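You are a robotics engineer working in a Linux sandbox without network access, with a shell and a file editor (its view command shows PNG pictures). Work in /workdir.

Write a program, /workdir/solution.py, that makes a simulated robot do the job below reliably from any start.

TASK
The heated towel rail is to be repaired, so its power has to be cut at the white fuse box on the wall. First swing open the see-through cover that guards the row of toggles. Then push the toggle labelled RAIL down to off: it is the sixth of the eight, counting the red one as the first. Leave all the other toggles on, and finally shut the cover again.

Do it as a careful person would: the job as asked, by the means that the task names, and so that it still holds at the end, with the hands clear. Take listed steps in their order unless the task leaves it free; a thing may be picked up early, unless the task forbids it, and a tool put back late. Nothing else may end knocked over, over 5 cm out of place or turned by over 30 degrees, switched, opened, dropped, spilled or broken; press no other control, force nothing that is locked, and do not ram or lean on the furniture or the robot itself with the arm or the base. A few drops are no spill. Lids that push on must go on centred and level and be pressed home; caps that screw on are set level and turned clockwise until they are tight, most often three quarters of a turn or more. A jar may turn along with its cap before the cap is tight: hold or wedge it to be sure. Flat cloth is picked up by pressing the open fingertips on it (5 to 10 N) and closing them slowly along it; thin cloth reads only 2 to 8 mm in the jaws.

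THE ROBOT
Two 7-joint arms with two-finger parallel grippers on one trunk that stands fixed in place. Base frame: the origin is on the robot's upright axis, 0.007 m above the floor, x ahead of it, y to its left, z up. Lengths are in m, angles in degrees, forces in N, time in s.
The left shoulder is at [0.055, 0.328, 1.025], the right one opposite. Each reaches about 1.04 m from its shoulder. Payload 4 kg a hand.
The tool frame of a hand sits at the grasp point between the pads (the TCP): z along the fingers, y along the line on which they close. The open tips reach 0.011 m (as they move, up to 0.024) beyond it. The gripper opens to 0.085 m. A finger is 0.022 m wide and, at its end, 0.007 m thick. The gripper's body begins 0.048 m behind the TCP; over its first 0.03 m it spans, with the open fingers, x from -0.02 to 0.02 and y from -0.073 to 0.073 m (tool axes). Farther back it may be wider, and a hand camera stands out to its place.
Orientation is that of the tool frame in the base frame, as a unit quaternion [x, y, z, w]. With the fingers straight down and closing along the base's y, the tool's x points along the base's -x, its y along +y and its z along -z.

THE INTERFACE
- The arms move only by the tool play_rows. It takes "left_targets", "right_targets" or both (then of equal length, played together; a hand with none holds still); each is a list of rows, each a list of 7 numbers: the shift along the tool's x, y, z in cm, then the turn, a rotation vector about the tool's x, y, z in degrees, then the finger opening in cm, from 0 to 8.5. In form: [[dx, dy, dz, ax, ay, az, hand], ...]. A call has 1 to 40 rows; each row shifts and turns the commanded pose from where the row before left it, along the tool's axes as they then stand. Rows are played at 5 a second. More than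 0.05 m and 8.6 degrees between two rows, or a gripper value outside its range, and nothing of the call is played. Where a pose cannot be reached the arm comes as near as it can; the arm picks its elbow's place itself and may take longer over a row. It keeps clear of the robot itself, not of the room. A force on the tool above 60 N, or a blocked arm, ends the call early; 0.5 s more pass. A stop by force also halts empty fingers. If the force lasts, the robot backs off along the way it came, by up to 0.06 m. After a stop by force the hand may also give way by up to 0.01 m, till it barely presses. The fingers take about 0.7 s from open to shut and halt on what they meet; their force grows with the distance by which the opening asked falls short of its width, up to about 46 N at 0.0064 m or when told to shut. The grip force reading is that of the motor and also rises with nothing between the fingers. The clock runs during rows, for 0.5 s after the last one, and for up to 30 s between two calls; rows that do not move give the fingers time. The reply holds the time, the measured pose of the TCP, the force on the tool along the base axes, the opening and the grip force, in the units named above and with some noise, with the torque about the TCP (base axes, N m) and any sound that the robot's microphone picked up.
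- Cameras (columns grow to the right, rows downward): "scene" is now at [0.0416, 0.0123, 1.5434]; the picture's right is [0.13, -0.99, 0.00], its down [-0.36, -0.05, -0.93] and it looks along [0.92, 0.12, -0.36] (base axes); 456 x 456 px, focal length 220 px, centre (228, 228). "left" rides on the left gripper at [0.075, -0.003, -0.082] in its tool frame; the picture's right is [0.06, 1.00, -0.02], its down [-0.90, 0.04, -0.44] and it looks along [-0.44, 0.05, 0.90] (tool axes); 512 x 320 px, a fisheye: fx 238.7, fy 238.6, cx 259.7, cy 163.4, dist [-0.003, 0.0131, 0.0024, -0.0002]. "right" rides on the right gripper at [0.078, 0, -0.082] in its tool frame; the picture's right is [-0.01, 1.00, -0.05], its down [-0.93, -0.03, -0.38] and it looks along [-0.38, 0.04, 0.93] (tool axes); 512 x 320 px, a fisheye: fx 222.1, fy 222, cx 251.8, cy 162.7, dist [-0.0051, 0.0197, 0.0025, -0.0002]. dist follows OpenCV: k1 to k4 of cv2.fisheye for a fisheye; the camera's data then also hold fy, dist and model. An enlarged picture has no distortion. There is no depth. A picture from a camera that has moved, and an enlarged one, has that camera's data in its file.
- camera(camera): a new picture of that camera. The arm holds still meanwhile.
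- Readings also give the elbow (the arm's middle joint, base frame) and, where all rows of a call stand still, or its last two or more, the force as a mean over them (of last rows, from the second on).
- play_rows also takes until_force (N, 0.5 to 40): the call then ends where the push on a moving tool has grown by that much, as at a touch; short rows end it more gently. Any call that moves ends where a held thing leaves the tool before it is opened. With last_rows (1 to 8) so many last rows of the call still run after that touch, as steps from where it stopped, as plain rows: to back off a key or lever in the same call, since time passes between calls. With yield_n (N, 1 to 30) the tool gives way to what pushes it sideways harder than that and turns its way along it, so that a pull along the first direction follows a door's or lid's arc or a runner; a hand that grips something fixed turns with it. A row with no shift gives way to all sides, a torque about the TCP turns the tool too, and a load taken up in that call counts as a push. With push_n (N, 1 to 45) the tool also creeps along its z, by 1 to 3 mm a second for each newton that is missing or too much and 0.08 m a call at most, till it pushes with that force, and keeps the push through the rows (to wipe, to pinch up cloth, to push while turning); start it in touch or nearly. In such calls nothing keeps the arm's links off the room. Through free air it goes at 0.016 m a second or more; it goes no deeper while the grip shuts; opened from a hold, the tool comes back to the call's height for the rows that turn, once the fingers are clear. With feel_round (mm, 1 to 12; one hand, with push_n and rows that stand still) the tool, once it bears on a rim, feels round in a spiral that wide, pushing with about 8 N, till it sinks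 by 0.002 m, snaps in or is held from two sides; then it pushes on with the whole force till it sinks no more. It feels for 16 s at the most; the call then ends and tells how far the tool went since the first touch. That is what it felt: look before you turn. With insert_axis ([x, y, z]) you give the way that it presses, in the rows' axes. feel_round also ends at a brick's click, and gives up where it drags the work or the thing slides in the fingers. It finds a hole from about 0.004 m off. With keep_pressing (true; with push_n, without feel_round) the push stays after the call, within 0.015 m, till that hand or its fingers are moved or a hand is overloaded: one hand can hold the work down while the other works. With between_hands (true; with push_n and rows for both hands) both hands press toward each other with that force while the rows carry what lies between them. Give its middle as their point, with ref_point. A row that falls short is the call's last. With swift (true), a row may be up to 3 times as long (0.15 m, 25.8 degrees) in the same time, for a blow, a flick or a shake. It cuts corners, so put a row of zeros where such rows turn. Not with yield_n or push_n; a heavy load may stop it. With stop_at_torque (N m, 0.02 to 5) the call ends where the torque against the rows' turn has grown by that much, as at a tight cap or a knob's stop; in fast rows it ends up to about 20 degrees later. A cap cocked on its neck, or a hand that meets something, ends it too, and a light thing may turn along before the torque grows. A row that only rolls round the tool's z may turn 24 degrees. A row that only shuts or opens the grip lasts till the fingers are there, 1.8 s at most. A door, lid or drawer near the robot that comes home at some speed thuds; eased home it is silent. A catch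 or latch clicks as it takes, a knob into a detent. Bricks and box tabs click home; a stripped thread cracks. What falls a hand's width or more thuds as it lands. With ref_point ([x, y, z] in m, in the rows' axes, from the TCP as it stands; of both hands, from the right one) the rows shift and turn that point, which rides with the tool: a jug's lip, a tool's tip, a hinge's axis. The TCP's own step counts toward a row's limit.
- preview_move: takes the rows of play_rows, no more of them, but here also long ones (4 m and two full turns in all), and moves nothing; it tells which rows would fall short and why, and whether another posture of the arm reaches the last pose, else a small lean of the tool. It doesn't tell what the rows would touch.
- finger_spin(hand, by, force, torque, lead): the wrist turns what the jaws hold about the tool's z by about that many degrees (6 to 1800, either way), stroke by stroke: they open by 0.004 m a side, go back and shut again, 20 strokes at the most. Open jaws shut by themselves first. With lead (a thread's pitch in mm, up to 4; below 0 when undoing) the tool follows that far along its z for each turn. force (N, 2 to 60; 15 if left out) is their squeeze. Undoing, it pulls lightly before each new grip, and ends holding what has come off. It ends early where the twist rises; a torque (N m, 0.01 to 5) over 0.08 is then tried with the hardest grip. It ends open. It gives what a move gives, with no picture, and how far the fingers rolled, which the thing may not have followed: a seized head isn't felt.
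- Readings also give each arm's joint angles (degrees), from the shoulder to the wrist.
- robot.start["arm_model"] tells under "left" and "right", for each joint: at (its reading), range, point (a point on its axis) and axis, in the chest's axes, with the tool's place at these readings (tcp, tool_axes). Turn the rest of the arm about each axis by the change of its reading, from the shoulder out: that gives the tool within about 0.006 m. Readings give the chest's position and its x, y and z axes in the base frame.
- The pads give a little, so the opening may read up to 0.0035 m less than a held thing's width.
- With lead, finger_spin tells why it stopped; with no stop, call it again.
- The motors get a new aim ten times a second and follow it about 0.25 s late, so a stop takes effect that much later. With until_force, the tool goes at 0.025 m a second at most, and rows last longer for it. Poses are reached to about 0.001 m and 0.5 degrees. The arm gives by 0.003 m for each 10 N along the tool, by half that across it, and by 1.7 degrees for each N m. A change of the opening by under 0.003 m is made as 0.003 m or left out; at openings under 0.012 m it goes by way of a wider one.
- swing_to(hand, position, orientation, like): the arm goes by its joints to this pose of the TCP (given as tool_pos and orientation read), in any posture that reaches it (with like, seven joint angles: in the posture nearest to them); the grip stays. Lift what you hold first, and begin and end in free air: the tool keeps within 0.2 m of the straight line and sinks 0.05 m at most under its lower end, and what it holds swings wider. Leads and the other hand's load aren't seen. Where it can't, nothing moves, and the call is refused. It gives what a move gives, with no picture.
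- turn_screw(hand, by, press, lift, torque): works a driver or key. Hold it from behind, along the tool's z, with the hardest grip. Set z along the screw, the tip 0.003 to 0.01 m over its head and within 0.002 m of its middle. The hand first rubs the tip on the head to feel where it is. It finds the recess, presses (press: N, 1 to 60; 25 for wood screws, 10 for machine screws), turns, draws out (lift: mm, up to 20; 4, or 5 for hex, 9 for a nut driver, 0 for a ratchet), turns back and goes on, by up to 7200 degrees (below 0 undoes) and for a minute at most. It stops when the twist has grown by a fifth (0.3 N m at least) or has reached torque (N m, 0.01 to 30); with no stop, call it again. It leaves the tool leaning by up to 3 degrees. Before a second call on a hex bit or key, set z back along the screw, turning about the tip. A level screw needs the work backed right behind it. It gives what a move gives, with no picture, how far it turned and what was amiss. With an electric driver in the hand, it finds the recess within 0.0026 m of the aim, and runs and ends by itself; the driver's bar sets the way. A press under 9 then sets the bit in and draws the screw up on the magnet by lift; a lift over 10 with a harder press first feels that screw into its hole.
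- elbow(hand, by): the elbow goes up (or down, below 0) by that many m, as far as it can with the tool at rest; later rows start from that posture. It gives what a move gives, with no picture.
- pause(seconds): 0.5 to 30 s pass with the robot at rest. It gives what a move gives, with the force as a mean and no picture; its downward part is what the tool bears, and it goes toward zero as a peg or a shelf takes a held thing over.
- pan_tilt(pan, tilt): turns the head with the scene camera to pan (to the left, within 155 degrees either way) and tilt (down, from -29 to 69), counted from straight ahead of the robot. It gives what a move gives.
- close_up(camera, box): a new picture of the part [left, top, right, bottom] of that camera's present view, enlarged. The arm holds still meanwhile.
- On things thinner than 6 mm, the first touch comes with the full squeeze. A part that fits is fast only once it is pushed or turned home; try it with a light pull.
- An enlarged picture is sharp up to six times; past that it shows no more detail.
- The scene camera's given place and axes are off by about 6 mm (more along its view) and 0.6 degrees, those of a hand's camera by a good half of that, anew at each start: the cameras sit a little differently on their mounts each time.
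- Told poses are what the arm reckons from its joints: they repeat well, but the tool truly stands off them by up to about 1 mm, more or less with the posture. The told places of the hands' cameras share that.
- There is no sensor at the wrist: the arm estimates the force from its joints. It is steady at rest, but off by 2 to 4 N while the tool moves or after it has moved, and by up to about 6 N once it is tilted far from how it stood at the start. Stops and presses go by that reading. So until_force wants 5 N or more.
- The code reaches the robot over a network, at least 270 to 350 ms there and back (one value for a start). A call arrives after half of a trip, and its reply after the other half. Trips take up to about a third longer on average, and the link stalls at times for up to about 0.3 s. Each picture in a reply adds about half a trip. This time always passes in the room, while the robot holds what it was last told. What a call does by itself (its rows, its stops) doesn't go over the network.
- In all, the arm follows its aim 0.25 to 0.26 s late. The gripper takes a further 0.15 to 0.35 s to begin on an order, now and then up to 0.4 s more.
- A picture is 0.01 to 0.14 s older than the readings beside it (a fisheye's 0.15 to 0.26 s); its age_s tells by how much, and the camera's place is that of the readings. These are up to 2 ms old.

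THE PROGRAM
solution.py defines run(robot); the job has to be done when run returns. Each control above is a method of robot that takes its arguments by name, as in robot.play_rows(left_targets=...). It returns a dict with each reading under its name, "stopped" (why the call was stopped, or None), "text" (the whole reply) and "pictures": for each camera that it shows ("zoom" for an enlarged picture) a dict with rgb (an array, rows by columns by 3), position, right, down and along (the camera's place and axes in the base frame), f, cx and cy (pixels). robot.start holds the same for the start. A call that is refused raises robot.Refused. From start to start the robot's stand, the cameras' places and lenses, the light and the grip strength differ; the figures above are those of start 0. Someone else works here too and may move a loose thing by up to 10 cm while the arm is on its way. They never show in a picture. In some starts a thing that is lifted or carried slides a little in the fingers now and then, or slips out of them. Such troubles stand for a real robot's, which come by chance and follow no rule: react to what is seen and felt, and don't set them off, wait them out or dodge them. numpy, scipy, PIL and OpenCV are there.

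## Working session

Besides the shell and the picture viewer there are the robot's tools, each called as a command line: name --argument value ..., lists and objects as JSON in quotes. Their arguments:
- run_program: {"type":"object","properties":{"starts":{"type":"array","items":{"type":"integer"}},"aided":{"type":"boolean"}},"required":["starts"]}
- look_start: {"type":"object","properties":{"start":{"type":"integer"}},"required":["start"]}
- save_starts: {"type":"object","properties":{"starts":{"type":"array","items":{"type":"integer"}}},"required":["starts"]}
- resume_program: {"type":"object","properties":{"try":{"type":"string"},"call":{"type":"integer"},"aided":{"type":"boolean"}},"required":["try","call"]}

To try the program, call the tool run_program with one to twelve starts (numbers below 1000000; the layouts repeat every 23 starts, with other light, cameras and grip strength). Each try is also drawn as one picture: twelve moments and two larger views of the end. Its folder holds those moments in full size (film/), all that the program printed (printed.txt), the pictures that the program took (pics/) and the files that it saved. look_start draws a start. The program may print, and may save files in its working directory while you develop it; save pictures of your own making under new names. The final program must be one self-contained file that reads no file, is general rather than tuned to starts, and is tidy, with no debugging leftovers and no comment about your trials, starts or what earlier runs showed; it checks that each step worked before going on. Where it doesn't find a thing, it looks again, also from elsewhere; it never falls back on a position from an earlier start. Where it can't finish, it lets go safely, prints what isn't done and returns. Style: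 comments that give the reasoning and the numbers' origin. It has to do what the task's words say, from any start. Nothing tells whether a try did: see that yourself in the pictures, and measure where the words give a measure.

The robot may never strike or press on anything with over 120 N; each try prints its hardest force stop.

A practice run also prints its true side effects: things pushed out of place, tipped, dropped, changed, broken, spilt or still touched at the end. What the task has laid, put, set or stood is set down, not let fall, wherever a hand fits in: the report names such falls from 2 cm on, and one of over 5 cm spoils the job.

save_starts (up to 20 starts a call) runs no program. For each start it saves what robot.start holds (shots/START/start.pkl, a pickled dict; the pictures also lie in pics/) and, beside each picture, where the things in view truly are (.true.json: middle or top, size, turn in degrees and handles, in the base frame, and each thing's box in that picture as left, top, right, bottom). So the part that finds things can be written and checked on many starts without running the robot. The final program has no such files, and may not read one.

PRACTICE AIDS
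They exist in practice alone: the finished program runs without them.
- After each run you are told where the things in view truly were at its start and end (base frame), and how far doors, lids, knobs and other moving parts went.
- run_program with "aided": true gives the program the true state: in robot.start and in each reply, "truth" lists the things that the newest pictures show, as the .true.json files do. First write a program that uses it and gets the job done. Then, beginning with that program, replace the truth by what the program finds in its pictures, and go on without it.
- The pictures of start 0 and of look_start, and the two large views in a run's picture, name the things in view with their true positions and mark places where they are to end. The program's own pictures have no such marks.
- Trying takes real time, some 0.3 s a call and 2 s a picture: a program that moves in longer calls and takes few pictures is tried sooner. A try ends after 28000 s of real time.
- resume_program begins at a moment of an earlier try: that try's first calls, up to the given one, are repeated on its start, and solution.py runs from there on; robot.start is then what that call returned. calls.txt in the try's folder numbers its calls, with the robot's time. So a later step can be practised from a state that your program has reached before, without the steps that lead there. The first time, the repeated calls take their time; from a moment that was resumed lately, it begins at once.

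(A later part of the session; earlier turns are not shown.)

```bash
cd /workdir && wc -l main.py dev.py && sed -n 1,420p main.py
```

```text
 1020 main.py
   64 dev.py
 1084 total
"""Cut the towel rail's power: open the fuse box's cover, push toggle six down, shut the cover.

The box is found by its row of eight dark slots, the first with a red toggle and the second with
a blue one. Only its proportions are taken as known. Its place, heading and size, and the way the
cameras sit on their mounts, are fitted to the slots' edges in pictures from the head and hands.

The cover's handle is an upright fin. It is pinched by its top and bottom, so that it can pivot
between the pads: no arm here could turn with the cover all the way. The box hangs at the edge of
the arms' reach, so each stroke goes to the arm that reaches it, with a hand-over where needed.
"""
import contextlib
import copy

import cv2
import numpy as np
from scipy import ndimage
from scipy.optimize import least_squares
from scipy.spatial.transform import Rotation

# The box's proportions, triangulated from pictures, in mm at scale 1. Axes: u to the right along
# the wall, n out of it, z up; the origin lies on the hinge, level with the handle's middle.
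SLOT_U = 43.3 + 48.0 * np.arange(8)
RAIL = 5                                    # the sixth toggle, the red one being the first
FACE_N = -20.5                              # the breakers' faces, in which the slots lie
SLOT_HALF, SLOT_TOP, SLOT_BOTTOM = 11.0, -2.8, -32.8
TOGGLE_TIP_N, TOGGLE_HALF_WIDTH, TOGGLE_HALF_HEIGHT = -10.0, 9.0, 5.0
ON_Z, OFF_Z = -10.8, -24.8                  # a toggle's middle at the two ends of its slide
FIN = ((401, 2, -20), (411, 26, 20), 3.0)   # opposite corners and edge radius; turns with the cover
TRAY = ((2, -26, -82), (418, 2, 82), 3.0)   # the see-through cover itself
FIN_PIVOT = (403.5, 14.5, 0.0)              # the spot about which the fin turns between the pads
FURNITURE_U, FURNITURE_N = 920.0, 230.0     # the boiler to the box's right: its near side and its front
SMALLEST_SCALE = 0.9                        # sizes vary by 8 percent; the smallest box is the nearest

# The task's figures for how far the told camera poses are off (mm along the picture's right, down
# and along, then degrees about them): by the mount, and anew in each posture of an arm.
MOUNT_SIGMA = {"scene": np.array([6, 6, 10, 0.6, 0.6, 0.6]),
               "left": np.array([3.5, 3.5, 5, 0.35, 0.35, 0.35]),
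               "right": np.array([3.5, 3.5, 5, 0.35, 0.35, 0.35])}
POSTURE_SIGMA = np.array([0.4, 0.4, 0.4, 0.05, 0.05, 0.05])

# The hand, in m and tool axes. It works level, closing up and down, its camera to the left (+x).
HANDS = ("left", "right")
# The pads press hardest at their tips, so that is where a pinched thing pivots: held deeper, the fin
# would roll out sideways. Off centre, the fingers' sides clear the cover's edge.
PINCH = np.array([-0.0045, 0.0, 0.019])
PAD_CORNER = np.array([-0.011, 0.0, 0.023])  # the corner of the nearly shut tips that is nearest the wall
FIN_JAWS, TOGGLE_JAWS, WIDE_JAWS = 0.068, 0.026, 0.085
LEAST_SLACK = 0.007                         # of the arm's full stretch: the elbow stays bent by 16 degrees
HAND_CLEARANCE = 0.12                       # in a swing: the open gripper's half width, and 45 mm to spare
ELBOW_CLEARANCE = 0.1                       # the arm's half thickness, and 45 mm to spare
MAX_STRAIN = 20.0
NECK_CLEARANCE = 0.15                       # off the robot's upright axis

# From the arm model: at zero an arm stands upright, its joints turning about z and y by turns.
JOINT_SENSE = {"left": (-1, 1, 1, 1, 1, 1, 1), "right": (1, 1, -1, 1, -1, 1, -1)}
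TOOL_AT_ZERO = Rotation.from_euler("z", 180, degrees=True)

# Angles in degrees. A heading is the fingers' direction, from square to the wall toward the hinge.
MAX_HEADING = 50.0      # beyond it the gripper's body nears whatever hangs beside the box
MAX_LEAN = 108.0        # heading + cover angle; at about 115 the fingers' sides meet the cover's edge
WIDE_OPEN = 95.0        # past a right angle, yet well short of the hinge's stop
OPEN_ENOUGH = 75.0      # from here on a hand and its camera pass the cover on their way to the toggle
NEARLY_SHUT = 2.5       # the last 18 mm, round the catch, go slowly
SHUT_WITHIN = 0.8       # 6 mm at the handle: more than the errors of sight and feel, less than the catch

# Of the cover's outline, clutter such as the breakers' rims accounts for up to a half.
FAIR_MATCH, SURE_MATCH = 0.5, 0.58

UP = np.array([0.0, 0.0, 1.0])


class Trouble(Exception):
    """A step could not be done."""


# ---------------------------------------------------------------------------------- geometry

def unit(v):
    return v / np.maximum(np.linalg.norm(v, axis=-1, keepdims=True), 1e-12)


def level(yaw):
    """Level unit vector(s) at that bearing."""
    a = np.radians(yaw)
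    return np.stack([np.cos(a), np.sin(a), np.zeros_like(a)], axis=-1)


def bearing(v):
    return float(np.degrees(np.arctan2(v[1], v[0])))


def wall_axes(yaw):
    """Rows u, n, z for a wall (or several) that is faced squarely at that bearing."""
    right = level(yaw - 90.0)
    return np.stack([right, -level(yaw), np.broadcast_to(UP, right.shape)], axis=-2)


def tool_orientation(yaw, pitch=0.0, roll=0.0):
    """Fingers at that bearing and elevation; unrolled, the camera is on their left."""
    z = level(yaw) * np.cos(np.radians(pitch)) + UP * np.sin(np.radians(pitch))
    x = level(yaw + 90.0)
    return (Rotation.from_matrix(np.column_stack([x, np.cross(z, x), z]))
            * Rotation.from_euler("z", roll, degrees=True))


class Box:
    """Where the fuse box hangs and how large it is."""

    def __init__(self, hinge, yaw, scale):
        self.hinge, self.yaw, self.scale = np.asarray(hinge, float), float(yaw), float(scale)
        self.out = -level(self.yaw)
        self.mm = self.scale / 1000.0

    def point(self, local, angle=0.0):
        """Base-frame place of model points; of the cover's, when it is open by that angle."""
        return self.hinge + self.mm * np.asarray(local, float) @ wall_axes(self.yaw - angle)

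    def local(self, point, angle=0.0):
        return (point - self.hinge) @ wall_axes(self.yaw - angle).T / self.mm

    def cover_angle(self, fin_pivot):
        """The cover's angle that puts the fin's pivot at this place."""
        return bearing(self.local(fin_pivot)) - bearing(FIN_PIVOT)


# ------------------------------------------------------------------------------------ seeing

class View:
    """A picture with its camera."""

    def __init__(self, camera, picture):
        self.camera = camera
        self.position = np.array(picture["position"], float)
        self.axes = np.column_stack([picture["right"], picture["down"], picture["along"]])
        self.f, self.dist = picture["f"], picture.get("dist")
        self.centre = np.array([picture["cx"], picture["cy"]]) - 0.5    # as an array index
        self.size = np.array(picture["rgb"].shape[1::-1])
        # In logarithms a contrast is the same in any light and under any colour cast.
        self.colour = cv2.GaussianBlur(np.log(picture["rgb"].astype(np.float32) + 10), (0, 0), 0.8)
        self.shade = self.colour.mean(axis=2)
        # Edges are placed in plain grey: the logarithm would draw them toward their dark side.
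        self.grey = cv2.GaussianBlur(picture["rgb"].astype(np.float32).mean(axis=2), (0, 0), 0.7)

    def moved(self, by):
        """The same picture, its camera shifted (mm) and turned (degrees) in its own axes."""
        view = copy.copy(self)
        view.position = self.position + self.axes @ by[:3] / 1000.0
        view.axes = self.axes @ cv2.Rodrigues(np.radians(by[3:]))[0]
        return view

    def project(self, points):
        p = (points - self.position) @ self.axes
        xy = p[..., :2] / np.maximum(p[..., 2:], 1e-3)
        if self.dist is not None:
            theta = np.arctan(np.linalg.norm(xy, axis=-1, keepdims=True))
            xy = unit(xy) * theta * np.polyval([*self.dist[::-1], 1.0], theta ** 2)
        return self.centre + self.f * xy

    def ray(self, pixel):
        return unit(self.axes @ np.append((pixel - self.centre) / self.f, 1.0))

    def shows(self, pixels):
        return ((pixels >= 3) & (pixels <= self.size - 4)).all(axis=-1)


def sample(image, pixels, order=1):
    return ndimage.map_coordinates(image, [pixels[..., 1], pixels[..., 0]], order=order, mode="nearest")


def row_score(view, hinges, yaws, scale):
    """For each guess at the box, 0 to 1: are the eight slots darker than the faces round them?"""
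    # A slot's middle, then the face below, above and on both sides of it.
    spots = [(0, -19), (0, -41), (0, 5), (-16.5, -29), (16.5, -29)]
    probes = np.array([(u + du, FACE_N, z) for u in SLOT_U for du, z in spots]) * scale / 1000.0
    pixels = view.project(hinges[:, None] + probes @ wall_axes(yaws)).reshape(len(hinges), 8, -1, 2)
    shade = sample(view.shade, pixels)
    contrast = np.maximum(shade[..., 1:].min(axis=-1) - shade[..., 0], 0.0)
    # Behind the cover a slot is about half as bright as its face: a contrast of 0.7.
    return (np.tanh(contrast / 0.4) * view.shows(pixels).all(axis=-1)).mean(axis=1)


def find_row(view, scale):
    """Search a whole picture for the toggles: from each red spot, try all headings and distances."""
    def tint(a, b):
        ratio = view.colour[..., a] - view.colour[..., b]
        return ratio - cv2.blur(ratio, (61, 61))

    red, blue = tint(0, 1), cv2.dilate(tint(2, 0), np.ones((5, 5)))
    labels, count = ndimage.label(red > 0.18)       # half of what the red toggle shows through the cover
    strength = ndimage.maximum(red, labels, np.arange(1, count + 1)) if count else []
    # These steps move the row's far end by less than a quarter of a slot.
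    slants, distances = (g.ravel() for g in np.meshgrid(np.arange(-74.0, 75.0, 2.0),
                                                        np.geomspace(0.2, 1.7, 180)))
    toggle_n = (FACE_N + TOGGLE_TIP_N) / 2
    first = np.array([SLOT_U[0], toggle_n, ON_Z]) * scale / 1000.0
    found, best = None, 0.5
    for label in np.argsort(strength)[::-1][:15] + 1:
        ray = view.ray(np.array(ndimage.center_of_mass(red, labels, label))[::-1])
        yaws = bearing(ray) + slants
        hinges = view.position + distances[:, None] * ray - first @ wall_axes(yaws)
        scores = row_score(view, hinges, yaws, scale)
        box = Box(hinges[scores.argmax()], yaws[scores.argmax()], scale)
        second = view.project(box.point([(SLOT_U[1], toggle_n, ON_Z)]))
        if scores.max() > best and sample(blue, second)[0] > 0.15:
            found, best = box, scores.max()
    return found


def snap_to_row(view, box):
    """Slide a nearly right box along the wall onto the slots, by less than half their pitch."""
    steps = np.arange(-20.0, 21.0, 2.0)
    hinges = box.point([(u, 0.0, z) for u in steps for z in steps])
    scores = row_score(view, hinges, np.full(len(hinges), box.yaw), box.scale)
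    return Box(hinges[scores >= 0.9 * scores.max()].mean(axis=0), box.yaw, box.scale)


class SlotEdges:
    """Points on the slots' rims, each with the dark-to-light step that one picture shows near it."""

    def __init__(self, view, box, within):
        rim = [(du, SLOT_BOTTOM, 0, -1) for du in (-7, 0, 7)]
        rim += [(side * SLOT_HALF, z, side, 0) for side in (-1, 1) for z in (-30, -27, -24)]
        if box.local(view.position)[2] > ON_Z:      # from below, the toggles hide the top rims
            rim += [(du, SLOT_TOP, 0, 1) for du in (-7, 0, 7)]
        points = np.array([(u + du, FACE_N, z) for u in SLOT_U for du, z, _, _ in rim])
        outward = np.array([(du, 0, dz) for _, _, du, dz in rim] * len(SLOT_U))
        pixels = view.project(box.point(points))
        along = unit(view.project(box.point(points + outward[:, ::-1])) - pixels)
        across = view.project(box.point(points + outward)) - pixels
        across -= along * (across * along).sum(axis=1, keepdims=True)
        normals = unit(across)
        reach = np.maximum(within * np.linalg.norm(across, axis=1), 1.5)
        line = pixels[:, None] + normals[:, None] * np.outer(reach, np.linspace(-1, 1, 61))[..., None]
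        light, dark = (sum(sample(view.grey, line + (side * normals + k * along)[:, None], order=3)
                           for k in (-1, 0, 1)) / 3 for side in (0.7, -0.7))
        step = light - dark
        peak = step.argmax(axis=1)
        good = view.shows(pixels) & (step.max(axis=1) > 5.0) & (peak > 0) & (peak < 60)   # 5: over the grain
        self.tried = len(points)
        self.points, self.normals = points[good], normals[good]
        self.pixels = line[np.arange(len(peak)), peak][good]

    def misses(self, view, box):
        """How far the model's rims lie from the steps, in pixels."""
        return ((view.project(box.point(self.points)) - self.pixels) * self.normals).sum(axis=1)

    def residuals(self, view, box, sigma=0.5):
        """The misses under a Cauchy loss: glare, the fin and the fingers make false steps."""
        r = self.misses(view, box) / sigma
        return np.sign(r) * np.sqrt(np.log1p(r * r))


def trace_slots(view, box):
    """The slots' edges in one picture, closing in from a rough box; None if they aren't there."""
    freedom = np.array([50.0, 50.0, 50.0, 3.0, 3.0, 3.0])      # as rough as find_row may be
    x = np.zeros(6)
    for within, sigma in ((8.0, 1.5), (4.0, 0.7), (2.5, 0.5)):
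        edges = SlotEdges(view.moved(x * freedom), box, within)
        x = least_squares(lambda y: np.append(edges.residuals(view.moved(y * freedom), box, sigma), y),
                          x, max_nfev=40).x
    fits = np.abs(edges.misses(view.moved(x * freedom), box)) < 0.8
    edges.points, edges.normals, edges.pixels = edges.points[fits], edges.normals[fits], edges.pixels[fits]
    return edges if fits.sum() >= 0.45 * edges.tried else None


def adjust(box, traced):
    """Fit the box and the cameras' mounts to all (view, edges). Also gives the worst view's miss."""
    cameras = list(MOUNT_SIGMA)
    # The box is left nearly free. One picture can't tell its size, so it keeps the one given.
    sigma = np.concatenate([[0.5, 0.5, 0.5, 30.0, 0.3 if len(traced) > 1 else 1e-6],
                            *MOUNT_SIGMA.values(), np.tile(POSTURE_SIGMA, len(traced))])

    def unpack(x):
        y = x * sigma
        offsets = y[5:].reshape(-1, 6)
        fitted = Box(box.hinge + y[:3], box.yaw + y[3], box.scale + y[4])
        mounts = dict(zip(cameras, offsets))
        misses = [edges.misses(view.moved(mounts[view.camera] + posture), fitted)
                  for (view, edges), posture in zip(traced, offsets[len(cameras):])]
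        return fitted, mounts, misses

    x = least_squares(lambda y: np.concatenate([*(m / 0.5 for m in unpack(y)[2]), y]),
                      np.zeros(len(sigma)), method="lm").x
    fitted, mounts, misses = unpack(x)
    return fitted, mounts, max(np.sqrt(np.mean(m ** 2)) for m in misses)


def outline(block, eye, spacing):
    """Points on a rounded block's outline as seen from the eye, with the outline's direction."""
    low, high, radius = np.array(block[0]) + block[2], np.array(block[1]) - block[2], block[2]
    points, directions = [], []
    for axis, a, b in ((0, 1, 2), (1, 0, 2), (2, 0, 1)):
        count = max(int((high[axis] - low[axis]) / spacing), 1)
        for at_a, sees_a in ((low[a], eye[a] < low[a]), (high[a], eye[a] > high[a])):
            for at_b, sees_b in ((low[b], eye[b] < low[b]), (high[b], eye[b] > high[b])):
                if sees_a != sees_b:        # an edge between a seen and a hidden face
                    edge = np.empty((count, 3))
                    edge[:, axis] = np.linspace(low[axis], high[axis], 2 * count + 1)[1::2]
                    edge[:, a], edge[:, b] = at_a, at_b
                    bulge = unit(np.cross(np.eye(3)[axis], edge[0] - eye))
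                    points.append(edge + radius * bulge * np.sign(bulge @ (edge[0] - (low + high) / 2)))
                    directions.append(np.tile(np.eye(3)[axis], (count, 1)))
    if not points:
        return np.empty((0, 3)), np.empty((0, 3))
    return np.concatenate(points), np.concatenate(directions)


def cover_scores(view, box, angles):
    """For each angle, 0 to 1: how much of the fin's and the tray's outline lies on like edges."""
    smooth = cv2.GaussianBlur(view.grey, (0, 0), 1.0)
    gx, gy = (cv2.Sobel(smooth, cv2.CV_32F, *d) / (8 * (cv2.blur(smooth, (15, 15)) + 10))
              for d in ((1, 0), (0, 1)))
    # White on off-white: an edge counts from a slope of one percent a pixel on.
    edges = cv2.Canny((gx * 1e4).astype(np.int16), (gy * 1e4).astype(np.int16), 60, 120, L2gradient=True)
    distance, nearest = ndimage.distance_transform_edt(edges == 0, return_indices=True)
    normal = np.arctan2(gy, gx)[tuple(nearest)]
    # Away from the slots the fit is good to about 3 mm: so far the outline may slide, at a small cost.
    slides = np.array([(right, down) for right in range(-3, 4) for down in range(-3, 4)])
    discount = 1.0 - 0.012 * (slides ** 2).sum(axis=1)
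    scores = []
    for angle in angles:
        eye = box.local(view.position, angle)
        pixels_per_mm = view.f / np.linalg.norm(eye - FIN_PIVOT)
        score = 0.0
        for block, spacing, weight in ((FIN, 2.0, 0.6), (TRAY, 5.0, 0.4)):
            points, directions = outline(block, eye, spacing)
            pixels = view.project(box.point(points, angle))
            along = view.project(box.point(points + directions, angle)) - pixels
            seen = view.shows(pixels)
            pixels, along = pixels[seen] + pixels_per_mm * slides[:, None], along[seen]
            alike = np.sin(sample(normal, pixels, order=0) - np.arctan2(along[:, 1], along[:, 0])) ** 16
            near = np.exp(-0.5 * (sample(distance, pixels) / max(1.2, 0.8 * pixels_per_mm)) ** 2)
            # A few points at the picture's rim mustn't pass for a whole outline.
            score = score + weight * (alike * near).sum(axis=1) / max(seen.sum(), 35)
        scores.append((score * discount).max())
    return np.array(scores)


def toggle_reading(view, box, index):
    """Above 0 if the toggle looks on, below 0 if off; near 0 if this view can't tell.

    Black on black shows only from aslant, where the toggle's tip juts out over the light face.
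    """
    eye = box.local(view.position)
    side = np.sign(SLOT_U[index] - eye[0])
    shades = []
    for z in (ON_Z, OFF_Z):
        tip = np.array([SLOT_U[index] + side * TOGGLE_HALF_WIDTH, TOGGLE_TIP_N, z])
        behind = eye + (tip - eye) * (FACE_N - eye[1]) / (tip[1] - eye[1])
        behind[0] = (behind[0] + SLOT_U[index] + side * SLOT_HALF) / 2
        strip = behind + np.outer([-2, -1, 0, 1, 2], UP)
        shades.append(sample(view.shade, view.project(box.point(strip))).mean())
    return shades[1] - shades[0]


class Sight:
    """Takes the pictures and keeps what they tell of the box and of the cameras."""

    def __init__(self, robot):
        self.robot = robot
        self.box = None
        self.traced = []
        self.mounts = {camera: np.zeros(6) for camera in MOUNT_SIGMA}

    def count(self, camera):
        return sum(view.camera == camera for view, _ in self.traced)

    def whole(self, camera):
        return View(camera, self.robot.camera(camera=camera)["pictures"][camera])

    def enlarged(self, whole, middle, half):
        half = min(half, whole.size.min() / 2)
        middle = np.clip(middle, half, whole.size - half)
        frame = [int(v) for v in (*(middle - half), *(middle + half))]
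        return View(whole.camera, self.robot.close_up(camera=whole.camera, box=frame)["pictures"]["zoom"])

    def look_at(self, camera, points, margin=1.1):
        whole = self.whole(camera)
        pixels = whole.moved(self.mounts[camera]).project(points)
        half = max(margin * np.ptp(pixels, axis=0).max() / 2, whole.size.max() / 12)    # sharp to six times
        return self.enlarged(whole, (pixels.min(axis=0) + pixels.max(axis=0)) / 2, half)

    def look_at_row(self, camera, margin=1.1):
        return self.look_at(camera, self.box.point([(u, FACE_N, z) for u in (0, 420) for z in (-60, 30)]),
                            margin)

    def search(self):
        """Find the box with the head: tile by tile from the middle out, then turned elsewhere."""
        pan, tilt = self.robot.start["head pan, tilt"]
        for turn in (0, 25, -25, 70, -70):
            if turn:
                self.robot.pan_tilt(pan=float(np.clip(pan + turn, -150, 150)), tilt=tilt)
            whole = self.whole("scene")
            # Within the arms' reach the row spans under a fifth of the picture, the tiles' overlap.
            half = whole.size.min() / 5
            tiles = [(i, j) for i in (0, 0.75, -0.75, 1.5, -1.5) for j in (0, -1.2, 1.2)]
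            for tile in sorted(tiles, key=np.linalg.norm):
                view = self.enlarged(whole, whole.size / 2 + half * np.array(tile), half)
                self.box = find_row(view, SMALLEST_SCALE)
                if self.box is not None and self.measure("scene"):
                    return
        raise Trouble("the fuse box was not found")

    def measure(self, camera):
        """Add a picture of the row to the fit; False if it doesn't show the row or doesn't agree."""
        sized = len(self.traced) > 1        # till then the box may hang a fifth farther off
        view = self.look_at_row(camera, 1.1 if sized or camera == "scene" else 1.6)
        rough = snap_to_row(view, self.box) if sized else find_row(view, self.box.scale)
        edges = None if rough is None else trace_slots(view, rough)
        if edges is None:
            return False
        box, mounts, miss = adjust(self.box, self.traced + [(view, edges)])
        if miss > 0.7 or any(np.abs(mounts[c] / MOUNT_SIGMA[c]).max() > 4.5 for c in mounts):
            return False
        self.box, self.mounts = box, mounts
        self.traced.append((view, edges))
        return True

    def match_cover(self, camera, low, high):
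        """The (score, angle) at which the cover fits this camera's picture best, between two angles."""
```

```bash
cd /workdir && sed -n 420,900p main.py
```

```text
        """The (score, angle) at which the cover fits this camera's picture best, between two angles."""
        angles = np.arange(max(low, -1.0), high, 0.1)
        corners = [(u, n, z) for u in (370, 430) for n in (-30, 30) for z in (-45, 45)]
        view = self.look_at(camera, np.concatenate([self.box.point(corners, a) for a in angles[::10]]))
        scores = cover_scores(view.moved(self.mounts[camera]), self.box, angles)
        return float(scores.max()), float(angles[scores.argmax()])

    def toggles(self):
        """For each toggle, as the head sees it: 1 if plainly on, -1 if plainly off, else 0."""
        view = self.look_at_row("scene").moved(self.mounts["scene"])
        readings = np.array([toggle_reading(view, self.box, k) for k in range(len(SLOT_U))])
        return np.sign(readings) * (np.abs(readings) > 0.25)


# ------------------------------------------------------------------------------------ moving

def shortfall(value, wanted, scale):
    """A cost that is 0 at the wanted value and above, and 1 at one scale below it."""
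    return (np.maximum(wanted - value, 0.0) / scale) ** 2


def steps(start, poses, longest):
    """The straight way through the poses as (shift, turn) steps in base axes, each of a row's size."""
    for end in poses:
        shift, turn = end[0] - start[0], (end[1] * start[1].inv()).as_rotvec(degrees=True)
        count = int(max(np.linalg.norm(shift) / longest, np.linalg.norm(turn) / 7.0)) + 1
        yield from [(shift / count, turn / count)] * count
        start = end


def legs(start, end):
    """The straight way, cut into [from, to] pairs of poses 0.12 m and 35 degrees apart at most."""
    shift, turn = end[0] - start[0], (end[1] * start[1].inv()).as_rotvec(degrees=True)
    count = int(max(np.linalg.norm(shift) / 0.12, np.linalg.norm(turn) / 35.0)) + 1
    poses = [(start[0] + share * shift, Rotation.from_rotvec(share * turn, degrees=True) * start[1])
             for share in np.linspace(0.0, 1.0, count + 1)]
    return [poses[k:k + 2] for k in range(count)]


def swing_costs(postures, others):
    """A cost for going from each posture to each of the others: small changes are nearly free."""
    # The joints that bend throw the tool farther off its spot than those that twist.
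    size = (((postures[:, None] - others) / [150, 45, 150, 45, 100, 40, 100]) ** 2).sum(axis=2)
    return size + size ** 3


def ball_angles(rotation):
    """The z-y-z angles of a ball joint."""
    m = rotation.as_matrix()
    return np.degrees([np.arctan2(m[:, 1, 2], m[:, 0, 2]), np.arccos(np.clip(m[:, 2, 2], -1.0, 1.0)),
                       np.arctan2(m[:, 2, 1], -m[:, 2, 0])]).T


class Linkage:
    """An arm as two links between ball joints, good to a centimetre. A pose is (position, Rotation)."""

    def __init__(self, start, hand):
        model = start["arm_model"][hand]
        shoulder, elbow, wrist = (np.array(model["point"][k]) for k in (1, 3, 5))
        self.shoulder = start["chest position"] + shoulder @ np.array(start["chest axes"])
        self.upper, self.fore, self.hand = np.linalg.norm(np.diff([shoulder, elbow, wrist, model["tcp"]], axis=0),
                                                          axis=1)
        self.limits = np.array(model["range"])[:, 1]
        self.sense = np.array(JOINT_SENSE[hand])

    def wrist(self, pose):
        return pose[0] - pose[1].apply(self.hand * UP)

    def slack(self, pose):
        """By how much the wrist could still go out from the shoulder at this pose."""
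        return self.upper + self.fore - np.linalg.norm(self.wrist(pose) - self.shoulder)

    def easiest(self, options, least_slack=LEAST_SLACK):
        """Of (pose, awkwardness), the best (pose, cost) in reach, else the one nearest to it."""
        def cost(pose, awkwardness):
            slack = self.slack(pose)
            if slack < least_slack:
                return 1000.0 - slack
            return awkwardness + shortfall(slack, 0.07, 0.04)       # a bent elbow is worth some slant

        return min(((pose, cost(pose, awkwardness)) for pose, awkwardness in options), key=lambda o: o[1])

    def places(self, postures):
        """The elbows, wrists, TCPs and tool orientations for rows of joint angles."""
        q = np.radians(postures * self.sense)
        upper = Rotation.from_euler("ZYZ", q[:, :3])
        fore = upper * Rotation.from_euler("Y", q[:, 3:4])
        tools = fore * Rotation.from_euler("ZYZ", q[:, 4:]) * TOOL_AT_ZERO
        elbows = self.shoulder + upper.apply(self.upper * UP)
        wrists = elbows + fore.apply(self.fore * UP)
        return elbows, wrists, wrists + tools.apply(self.hand * UP), tools

    def stepped(self, postures, shift, turn):
        """The postures after a row, which the arm makes by the least travel of its joints."""
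        def change(q):
            nudged = q[:, None] + np.vstack([np.zeros(7), np.degrees(1e-4) * np.eye(7)])
            tips, tools = self.places(nudged.reshape(-1, 7))[2:]
            first = np.arange(len(tips)) // 8 * 8
            moves = np.hstack([tips - tips[first], (tools * tools[first].inv()).as_rotvec()]) / 1e-4
            moves = moves.reshape(-1, 8, 6)[:, 1:]
            damped = np.linalg.inv(moves.transpose(0, 2, 1) @ moves + 1e-5 * np.eye(6))
            return np.degrees(moves @ damped @ np.append(shift, np.radians(turn)))

        return postures + change(postures + change(postures) / 2)

    def postures(self, pose):
        """Rows of joint angles that give this pose: the elbow all round, each ball joint both ways."""
        reach = self.wrist(pose) - self.shoulder
        length, line = min(np.linalg.norm(reach), self.upper + self.fore - 0.001), unit(reach)
        along = (self.upper ** 2 - self.fore ** 2 + length ** 2) / (2 * length)
        side = unit(np.cross(line, UP))
        bulge = Rotation.from_rotvec(np.outer(np.arange(0, 360, 5), line), degrees=True).apply(side)
        elbows = along * line + np.sqrt(self.upper ** 2 - along ** 2) * bulge
        pin = np.cross(bulge, line)
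        upper, fore = (Rotation.from_matrix(np.stack([np.cross(pin, z), pin, z], axis=-1))
                       for z in (unit(elbows), unit(length * line - elbows)))
        q = np.column_stack([ball_angles(upper), np.degrees((upper.inv() * fore).magnitude()),
                             ball_angles(fore.inv() * pose[1] * TOOL_AT_ZERO.inv())])
        for ball in (slice(0, 3), slice(4, 7)):
            flipped = q.copy()
            flipped[:, ball] = q[:, ball] * [1, -1, 1] - np.sign(q[:, ball]) * [180, 0, 180]
            q = np.concatenate([q, flipped])
        return q[(np.abs(q) < self.limits + 10.0).all(axis=1)] * self.sense


class Arm:
    """Moves one arm. The room tells how far points are off the wall and off the cover."""

    def __init__(self, robot, hand, room):
        self.robot, self.hand, self.room = robot, hand, room
        self.links = Linkage(robot.start, hand)
        self.reading = robot.start
        self.jaws = WIDE_JAWS
        self.aim = None         # where the last rows were to end, if they weren't stopped
        self.rest = None        # where it waits, hanging down, once it has been made ready
        self.way_back = []      # the poses by which it leaves its present work
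        position, orientation = self.pose
        picture = robot.start["pictures"][hand]
        self.eye = orientation.inv().apply(picture["position"] - position)
        self.gaze = orientation.inv().apply(np.array(picture["along"]))

    @property
    def pose(self):
        return (np.array(self.reading[f"{self.hand}_tool_pos"]),
                Rotation.from_quat(self.reading[f"{self.hand}_orientation"]))

    @property
    def joints(self):
        return np.array(self.reading[f"{self.hand}_joint angles"])

    @property
    def width(self):
        return self.reading[f"{self.hand}_grip_width"]

    def is_at(self, pose, within):
        position, orientation = self.pose
        return (np.linalg.norm(position - pose[0]) < within
                and np.degrees((orientation.inv() * pose[1]).magnitude()) < 2.5)

    # Over many rows the elbow wanders, till it meets the furniture beside the robot or a joint comes
    # to its end. So a long way goes in legs, between which the posture is set right, the tool at rest.

    def strain(self, postures):
        """A cost for each posture: for joints near their ends, a straight wrist, an elbow near wall or neck."""
        elbows = self.links.places(postures)[0]
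        margin = np.delete(self.links.limits - np.abs(postures), 3, axis=1).min(axis=1)     # the bend is given
        return (shortfall(margin, 35.0, 15.0) + shortfall(margin, 5.0, 1.0)
                + shortfall(np.abs(postures[:, 5]), 18.0, 12.0)
                + shortfall(self.room.off_furniture(elbows), ELBOW_CLEARANCE + 0.1, 0.04)
                + shortfall(self.room.off_furniture(elbows), ELBOW_CLEARANCE, 0.005)
                + shortfall(np.linalg.norm(elbows[:, :2], axis=1), NECK_CLEARANCE + 0.07, 0.025))

    def outlook(self, postures, leg, plan):
        """For each posture, the worst strain on the leg, plus the least cost of the planned legs after it."""
        costs = np.zeros(len(postures))
        for shift, turn in steps(leg[0], leg[1:], 0.025):
            before, postures = postures, self.links.stepped(postures, shift, turn)
            racing = (np.abs(postures - before).max(axis=1) / 25.0) ** 2
            costs = np.maximum(costs, self.strain(postures) + racing)
        next_postures, next_costs = plan[0]
        return min(len(leg) - 1, 3) * costs + (swing_costs(postures, next_postures) + next_costs).min(axis=1)

    def travel(self, pose, work=(), most=np.inf):
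        """Go through free air to where the work begins, unless it costs more than most; True if it did."""
        way = legs(self.pose, pose)
        ahead = [[pose, *work]] + (legs([pose, *work][-1], self.rest) if self.rest else [])
        # For each leg, the postures from which it may begin and what all that follows then costs.
        # It has to end as it began: with the wrist bent backward, the joints beside it have no room left.
        postures = self.links.postures(ahead[-1][-1])
        plan = [(postures, 50.0 * (postures[:, 5] < 0))]
        for leg in reversed(way + ahead):
            postures = self.links.postures(leg[0])
            plan.insert(0, (postures, self.outlook(postures, leg, plan)))
        self.cost = (plan[0][1] + swing_costs(self.joints[None], plan[0][0])).min()
        if self.cost > most:
            return False
        for k, leg in enumerate(way):
            self.settle(leg, plan[k:])
            if not self.follow(leg[1:], step=0.035):
                return False
        if work:
            self.settle(ahead[0], plan[len(way):])
        return self.is_at(pose, 0.01)

    def settle(self, leg, plan):
        """Swing on the spot into a posture that suits the leg, if that is clearly better than staying."""
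        postures, costs = plan[0]
        for _ in range(3):      # a swing may be refused, or end short of the posture asked
            totals = costs + swing_costs(self.joints[None], postures)[0]
            better = np.argsort(totals)[:np.sum(totals + 1.0 < self.outlook(self.joints[None], leg, plan[1:]))]
            posture = next(filter(self.may_swing, postures[better]), None)
            if posture is None:
                return
            with contextlib.suppress(self.robot.Refused):
                self.reading = self.robot.swing_to(hand=self.hand, position=leg[0][0].tolist(),
                                                   orientation=leg[0][1].as_quat().tolist(), like=posture.tolist())

    def may_swing(self, posture):
        """Whether the straight way in the joints is clear, and well within what swing_to allows."""
        elbows, wrists, tips, tools = self.links.places(np.linspace(self.joints, posture, 25))
        if (np.linalg.norm(tips - np.linspace(tips[0], tips[-1], 25), axis=1).max() > 0.15
                or tips[:, 2].min() < tips[[0, -1], 2].min() - 0.035):
            return False
        parts = [tips, tips + tools.apply(self.eye), wrists]
        gaps = [self.room.off_furniture(elbows) - ELBOW_CLEARANCE]
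        gaps += [off(part) - HAND_CLEARANCE for part in parts for off in (self.room.off_wall, self.room.off_cover)]
        gaps += [np.linalg.norm(part[:, :2], axis=1) - NECK_CLEARANCE for part in parts + [elbows]]
        # What begins nearer than that may not come nearer still.
        return all(gap.min() > min(0.0, gap[0] - 0.01) for gap in gaps)

    def make_ready(self, position):
        """Take the hanging hand to its resting place, and there roll it till its camera is on the left."""
        hanging = tool_orientation(0.0, -90.0)
        roll = (hanging.inv() * self.pose[1]).as_rotvec(degrees=True)[2]
        if abs(self.joints[6] - self.links.sense[6] * roll) > 180.0:    # the last joint must go the long way
            roll -= np.copysign(360.0, roll)
        for share in (1.0, 0.5, 0.0):
            pose = position, hanging * Rotation.from_euler("z", share * roll, degrees=True)
            if not self.is_at(pose, 0.01):
                self.travel(pose)
        self.rest = position, hanging
        self.withdraw()

    def withdraw(self):
        """Leave the work the way it came, and go to rest."""
        way, self.way_back = self.way_back, []
        if way and not self.follow(way, step=0.012):
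            self.follow(way[-1:], step=0.012)
        if self.rest and not any(self.is_at(self.rest, 0.02) or self.travel(self.rest) for _ in range(2)):
            raise Trouble(f"the {self.hand} arm did not get to its rest")

    def play(self, rows, **options):
        """Play rows of shift and turn at the present opening; True if they weren't cut short."""
        rows = [[*map(float, row), 100.0 * self.jaws] for row in rows]
        for k in range(0, len(rows), 40):
            self.reading = self.robot.play_rows(**{f"{self.hand}_targets": rows[k:k + 40]}, **options)
            if self.reading["stopped"] or "out of reach" in self.reading["text"]:
                return False
        return True

    def follow(self, poses, step=0.02, loaded=False, **options):
        """Go through the poses in rows of at most step; True if they weren't stopped.

        Rows add to the commanded pose. Under load they are counted from the last aim: counted from
        the measured pose, what the arm has given way would be added again with each call.
        """
        start = self.aim if loaded and self.aim else self.pose
        rows, axes = [], start[1]
        for shift, turn in steps(start, poses, step):
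            rows.append(axes.inv().apply([100.0 * shift, turn]).ravel())
            axes = Rotation.from_rotvec(turn, degrees=True) * axes
        self.aim = poses[-1] if self.play(rows, **options) else None
        return self.aim is not None

    def creep(self, poses):
        """Go the last centimetres, halting at a touch; True if it came to the last pose."""
        # 10 N is clear of the 2 to 4 N by which the force reading wanders in motion.
        if self.follow(poses, step=0.005, until_force=10) and not self.is_at(poses[-1], 0.001):
            self.follow(poses[-1:], step=0.002, until_force=10)
        return self.is_at(poses[-1], 0.003)

    def push(self, direction, force, free_way, step):
        """Push until the force has grown by that much; True if it did. The stop eases it off again."""
        position, orientation = self.pose
        # At its softest the outstretched arm gives about 1.6 mm for each newton.
        goal = position + direction * (free_way + 0.0016 * force)
        step = max(step, np.linalg.norm(goal - position) / 39)      # one call: the growth counts per call
        return not self.follow([(goal, orientation)], step=step, until_force=force)

    def set_jaws(self, opening):
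        self.jaws = opening
        self.play([np.zeros(6)])


# ----------------------------------------------------------------------------------- the job

def fin_slack(angle):
    """The reach to be kept in hand at the fin: more where the cover has to be pressed home."""
    return np.interp(angle, [30.0, 60.0], [0.022, LEAST_SLACK])


class Job:
    def __init__(self, robot):
        self.sight = Sight(robot)
        self.arms = [Arm(robot, hand, self) for hand in HANDS]
        self.angle = None       # the cover's, as last seen or felt
        self.spans = {}         # for each arm, the cover's angles between which it reaches the fin

    @property
    def box(self):
        return self.sight.box

    def off_wall(self, points):
        return (points - self.box.hinge) @ self.box.out

    def off_furniture(self, points):
        u, n, _ = self.box.local(points).T
        return np.hypot(np.maximum(FURNITURE_U - u, 0.0), np.maximum(n - FURNITURE_N, 0.0)) * self.box.mm

    def off_cover(self, points):
        local = self.box.local(points, self.angle)
        return np.linalg.norm(local - np.clip(local, TRAY[0], TRAY[1]), axis=-1) * self.box.mm

    def resting_place(self, arm):
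        """Near where the hand hangs: low enough for the head to see over the wrist, and with room to roll."""
        u, n, z = self.box.local(arm.pose[0])
        # The camera's bracket sweeps 0.14 m; only the wall within 0.45 m of the box is taken to be flat.
        return self.box.point((min(u, 720.0), max(n, 240.0), min(z, -350.0)))

    def handy_heading(self, arm, point):
        """A heading that keeps the wrist bent, and away from its camera: there its joints have room."""
        return min(bearing(point - arm.links.shoulder) - self.box.yaw - 22.0, 20.0)

    # Finding the box

    def locate(self):
        self.sight.search()
        self.angle = self.see_cover()
        open_fin = self.box.point(FIN_PIVOT, WIDE_OPEN)
        self.survey(min(self.arms, key=lambda arm: np.linalg.norm(open_fin - arm.links.shoulder)))
        for arm in self.arms:
            reached = [a for a in np.arange(0.0, WIDE_OPEN + 0.5) if self.reaches_fin(arm, a)]
            if reached:
                self.spans[arm] = min(reached), max(reached)
        if not any(low == 0.0 for low, _ in self.spans.values()):
            raise Trouble("the cover's handle is out of reach")
        # Each hand that will be needed looks now, while the cover leaves it room.
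        self.survey(min(self.spans, key=lambda arm: (self.short_of(arm, 0.0), arm.rest is None)))
        self.survey(self.toggle_arm())

    def see_cover(self):
        """The cover's angle as the head sees it: where it is expected, else wherever it fits best."""
        expected = (-1.0, 25.0) if self.angle is None else (self.angle - 5.0, self.angle + 5.0)
        score, angle = self.sight.match_cover("scene", *expected)
        if score > SURE_MATCH:
            return angle
        # Clutter may fit nearly as well as a cover seen from behind, so the expected place gets a lead.
        score, angle = max((score + 0.1, angle), *(self.sight.match_cover("scene", *part)
                                                   for part in ((-1, 25), (22, 50), (47, 78), (75, 112))))
        if score < FAIR_MATCH:
            raise Trouble("the cover's handle was not seen")
        return angle

    def viewpoint(self, arm, swing, roll):
        """A pose, clear of the cover, from which the hand's camera looks at the row."""
        middle = self.box.point((SLOT_U.mean(), FACE_N, ON_Z))
        heading = np.clip(bearing(middle - arm.links.shoulder) - self.box.yaw - 10.0, 5.0, 46.0) + swing
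        # 0.14 m before the cover's edge leaves room for the fin and the open fingers.
        jut = TRAY[1][0] * self.box.mm * np.sin(np.radians(self.angle)) if self.angle < OPEN_ENOUGH else 0.0
        clearance = max(0.2, jut + 0.14)
        options = []
        for pitch in range(-20, 26, 5):
            facing = tool_orientation(self.box.yaw + heading, pitch, roll)
            position, gaze = middle - facing.apply(arm.eye), facing.apply(arm.gaze)
            nearest = (clearance - self.off_wall(position)) / -(gaze @ self.box.out)
            # Looking up gains reach, but bends the wrist backward; from farther off there is less to see.
            options += [((position - (nearest + back) * gaze, facing), ((pitch + 8) / 15) ** 2 + (back / 0.06) ** 2)
                        for back in np.arange(0.0, 0.25, 0.02)]
        return arm.links.easiest(options, 0.04)[0]

    def survey(self, arm):
        """Look at the row with a hand turned three ways: that tells its camera's mount from the box's place."""
        if self.sight.count(arm.hand) >= 3:
            return
        arm.make_ready(self.resting_place(arm))
        for swing, roll in ((0, 0), (-12, 35), (3, -35), (20, 40), (20, 0), (0, 55), (-12, -25), (10, 20)):
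            if arm.travel(self.viewpoint(arm, swing, roll), most=MAX_STRAIN):
                self.sight.measure(arm.hand)
            if self.sight.count(arm.hand) >= 4:
                break
        arm.withdraw()
        if self.sight.count(arm.hand) < 3:
            raise Trouble(f"the {arm.hand} hand's camera did not make out the toggles")

    # The cover

    def fin_pose(self, arm, angle, offset=0.0):
        """The pose that pinches the fin at that angle of the cover, or stands off it."""
        point = self.box.point(FIN_PIVOT, angle) + offset
        options = []
        handy = self.handy_heading(arm, point)
        # Toward the hinge it may lean by 5 degrees only, or the fingertips' corner would meet the cover.
        steepest = MAX_HEADING if np.linalg.norm(offset) > 0.02 else min(MAX_HEADING, MAX_LEAN - angle)
        for heading in np.arange(steepest, max(-5.5 - angle, -25.0), -1.0):
            facing = tool_orientation(self.box.yaw + heading)
            options.append(((point - facing.apply(PINCH), facing),
                            ((heading - handy) / 25.0) ** 2 + shortfall(80.0, heading + angle, 40.0)))
        return arm.links.easiest(options, fin_slack(angle))[0]

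    def reaches_fin(self, arm, angle):
        return arm.links.slack(self.fin_pose(arm, angle)) >= fin_slack(angle)

    def way_to_fin(self, arm, angle):
        """Poses from 0.15 m off to the fin: along the fingers, but never from behind the cover's plane."""
        _, facing = self.fin_pose(arm, angle)
        yaw = min(bearing(facing.apply(UP)), self.box.yaw - angle + 80.0)
        return [self.fin_pose(arm, angle, -gap * level(yaw)) for gap in (0.15, 0.06, 0.03, 0.0)]

    def holds_fin(self, arm):
        # The pads give by up to 3.5 mm.
        return abs(arm.width - (FIN[1][2] - FIN[0][2]) * self.box.mm) < 0.005

    def felt_angle(self, arm):
        position, orientation = arm.pose
        return self.box.cover_angle(position + orientation.apply(PINCH))

    def take_fin(self, arm, end):
        """Go up to the fin, check its place from there and pinch it; True if it is held."""
        way = self.way_to_fin(arm, self.angle)
        arc = [self.fin_pose(arm, a) for a in np.linspace(self.angle, end, int(abs(end - self.angle) / 8.0) + 2)]
        if not arm.travel(way[0], way[1:2] + arc + self.way_to_fin(arm, end)[1::-1]):
            return False
        arm.jaws, arm.way_back = FIN_JAWS, way[:1]
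        arm.follow(way[1:2])
        # The hand's camera tells the angle only where the fin's path runs across its view.
        if bearing(way[1][1].apply(UP)) - self.box.yaw + self.angle > 55.0:
            score, angle = self.sight.match_cover(arm.hand, self.angle - 4.0, self.angle + 4.0)
            if score > FAIR_MATCH:
                self.angle = angle
                way = self.way_to_fin(arm, self.angle)
        arm.way_back = way[2::-1]
        if not arm.creep(way[2:]):
            return False
        arm.set_jaws(0.0)
        return self.holds_fin(arm)

    def lead(self, arm, end):
        """Lead the held fin along its arc; True if it is still held."""
        stages = [(a, 0.025) for a in np.linspace(self.angle, end, int(abs(end - self.angle) / 25.0) + 2)[1:]]
        if self.angle < NEARLY_SHUT:        # ease it out of the catch
            stages.insert(0, (NEARLY_SHUT, 0.003))
        angle, wider = self.angle, 0.0
        for stop, step in stages:
            angles = np.linspace(angle, stop, int(abs(stop - angle) / 2.5) + 2)[1:]
            outward = level(self.box.yaw - angles - 90.0)
            poses = [self.fin_pose(arm, a, wider * r) for a, r in zip(angles, outward)]
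            arm.follow(poses, step, loaded=True)
            if not self.holds_fin(arm) or abs(self.felt_angle(arm) - stop) > 8.0:
                return False
            # The fin rolls a little between the pads; what the arm gives way tells the arc's true radius.
            angle, wider = stop, np.clip(wider + (arm.pose[0] - poses[-1][0]) @ outward[-1], -0.015, 0.015)
        return True

    def swing(self, arm, end):
        """Take the held cover to that angle, pressing it home if it is to be shut; True if still held."""
        held = self.lead(arm, max(end, NEARLY_SHUT))
        if held and end == 0.0:
            for force in (12, 25, 40):      # no harder than the catch needs; it may need 36 N
                arm.push(-self.box.out, force, 0.025, step=0.002)
                if "click" in arm.reading["text"]:
                    break
        if arm.aim and np.linalg.norm(arm.aim[0] - arm.pose[0]) < 0.02:
            arm.follow([arm.pose], loaded=True)     # slacken, or the arm would flick the cover as it lets go
        self.angle = self.felt_angle(arm)
        arm.way_back = self.way_to_fin(arm, self.angle)[2::-1]
        return held

    def short_of(self, arm, angle):
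        return abs(np.clip(angle, *self.spans[arm]) - angle)

    def next_stroke(self, goal):
```

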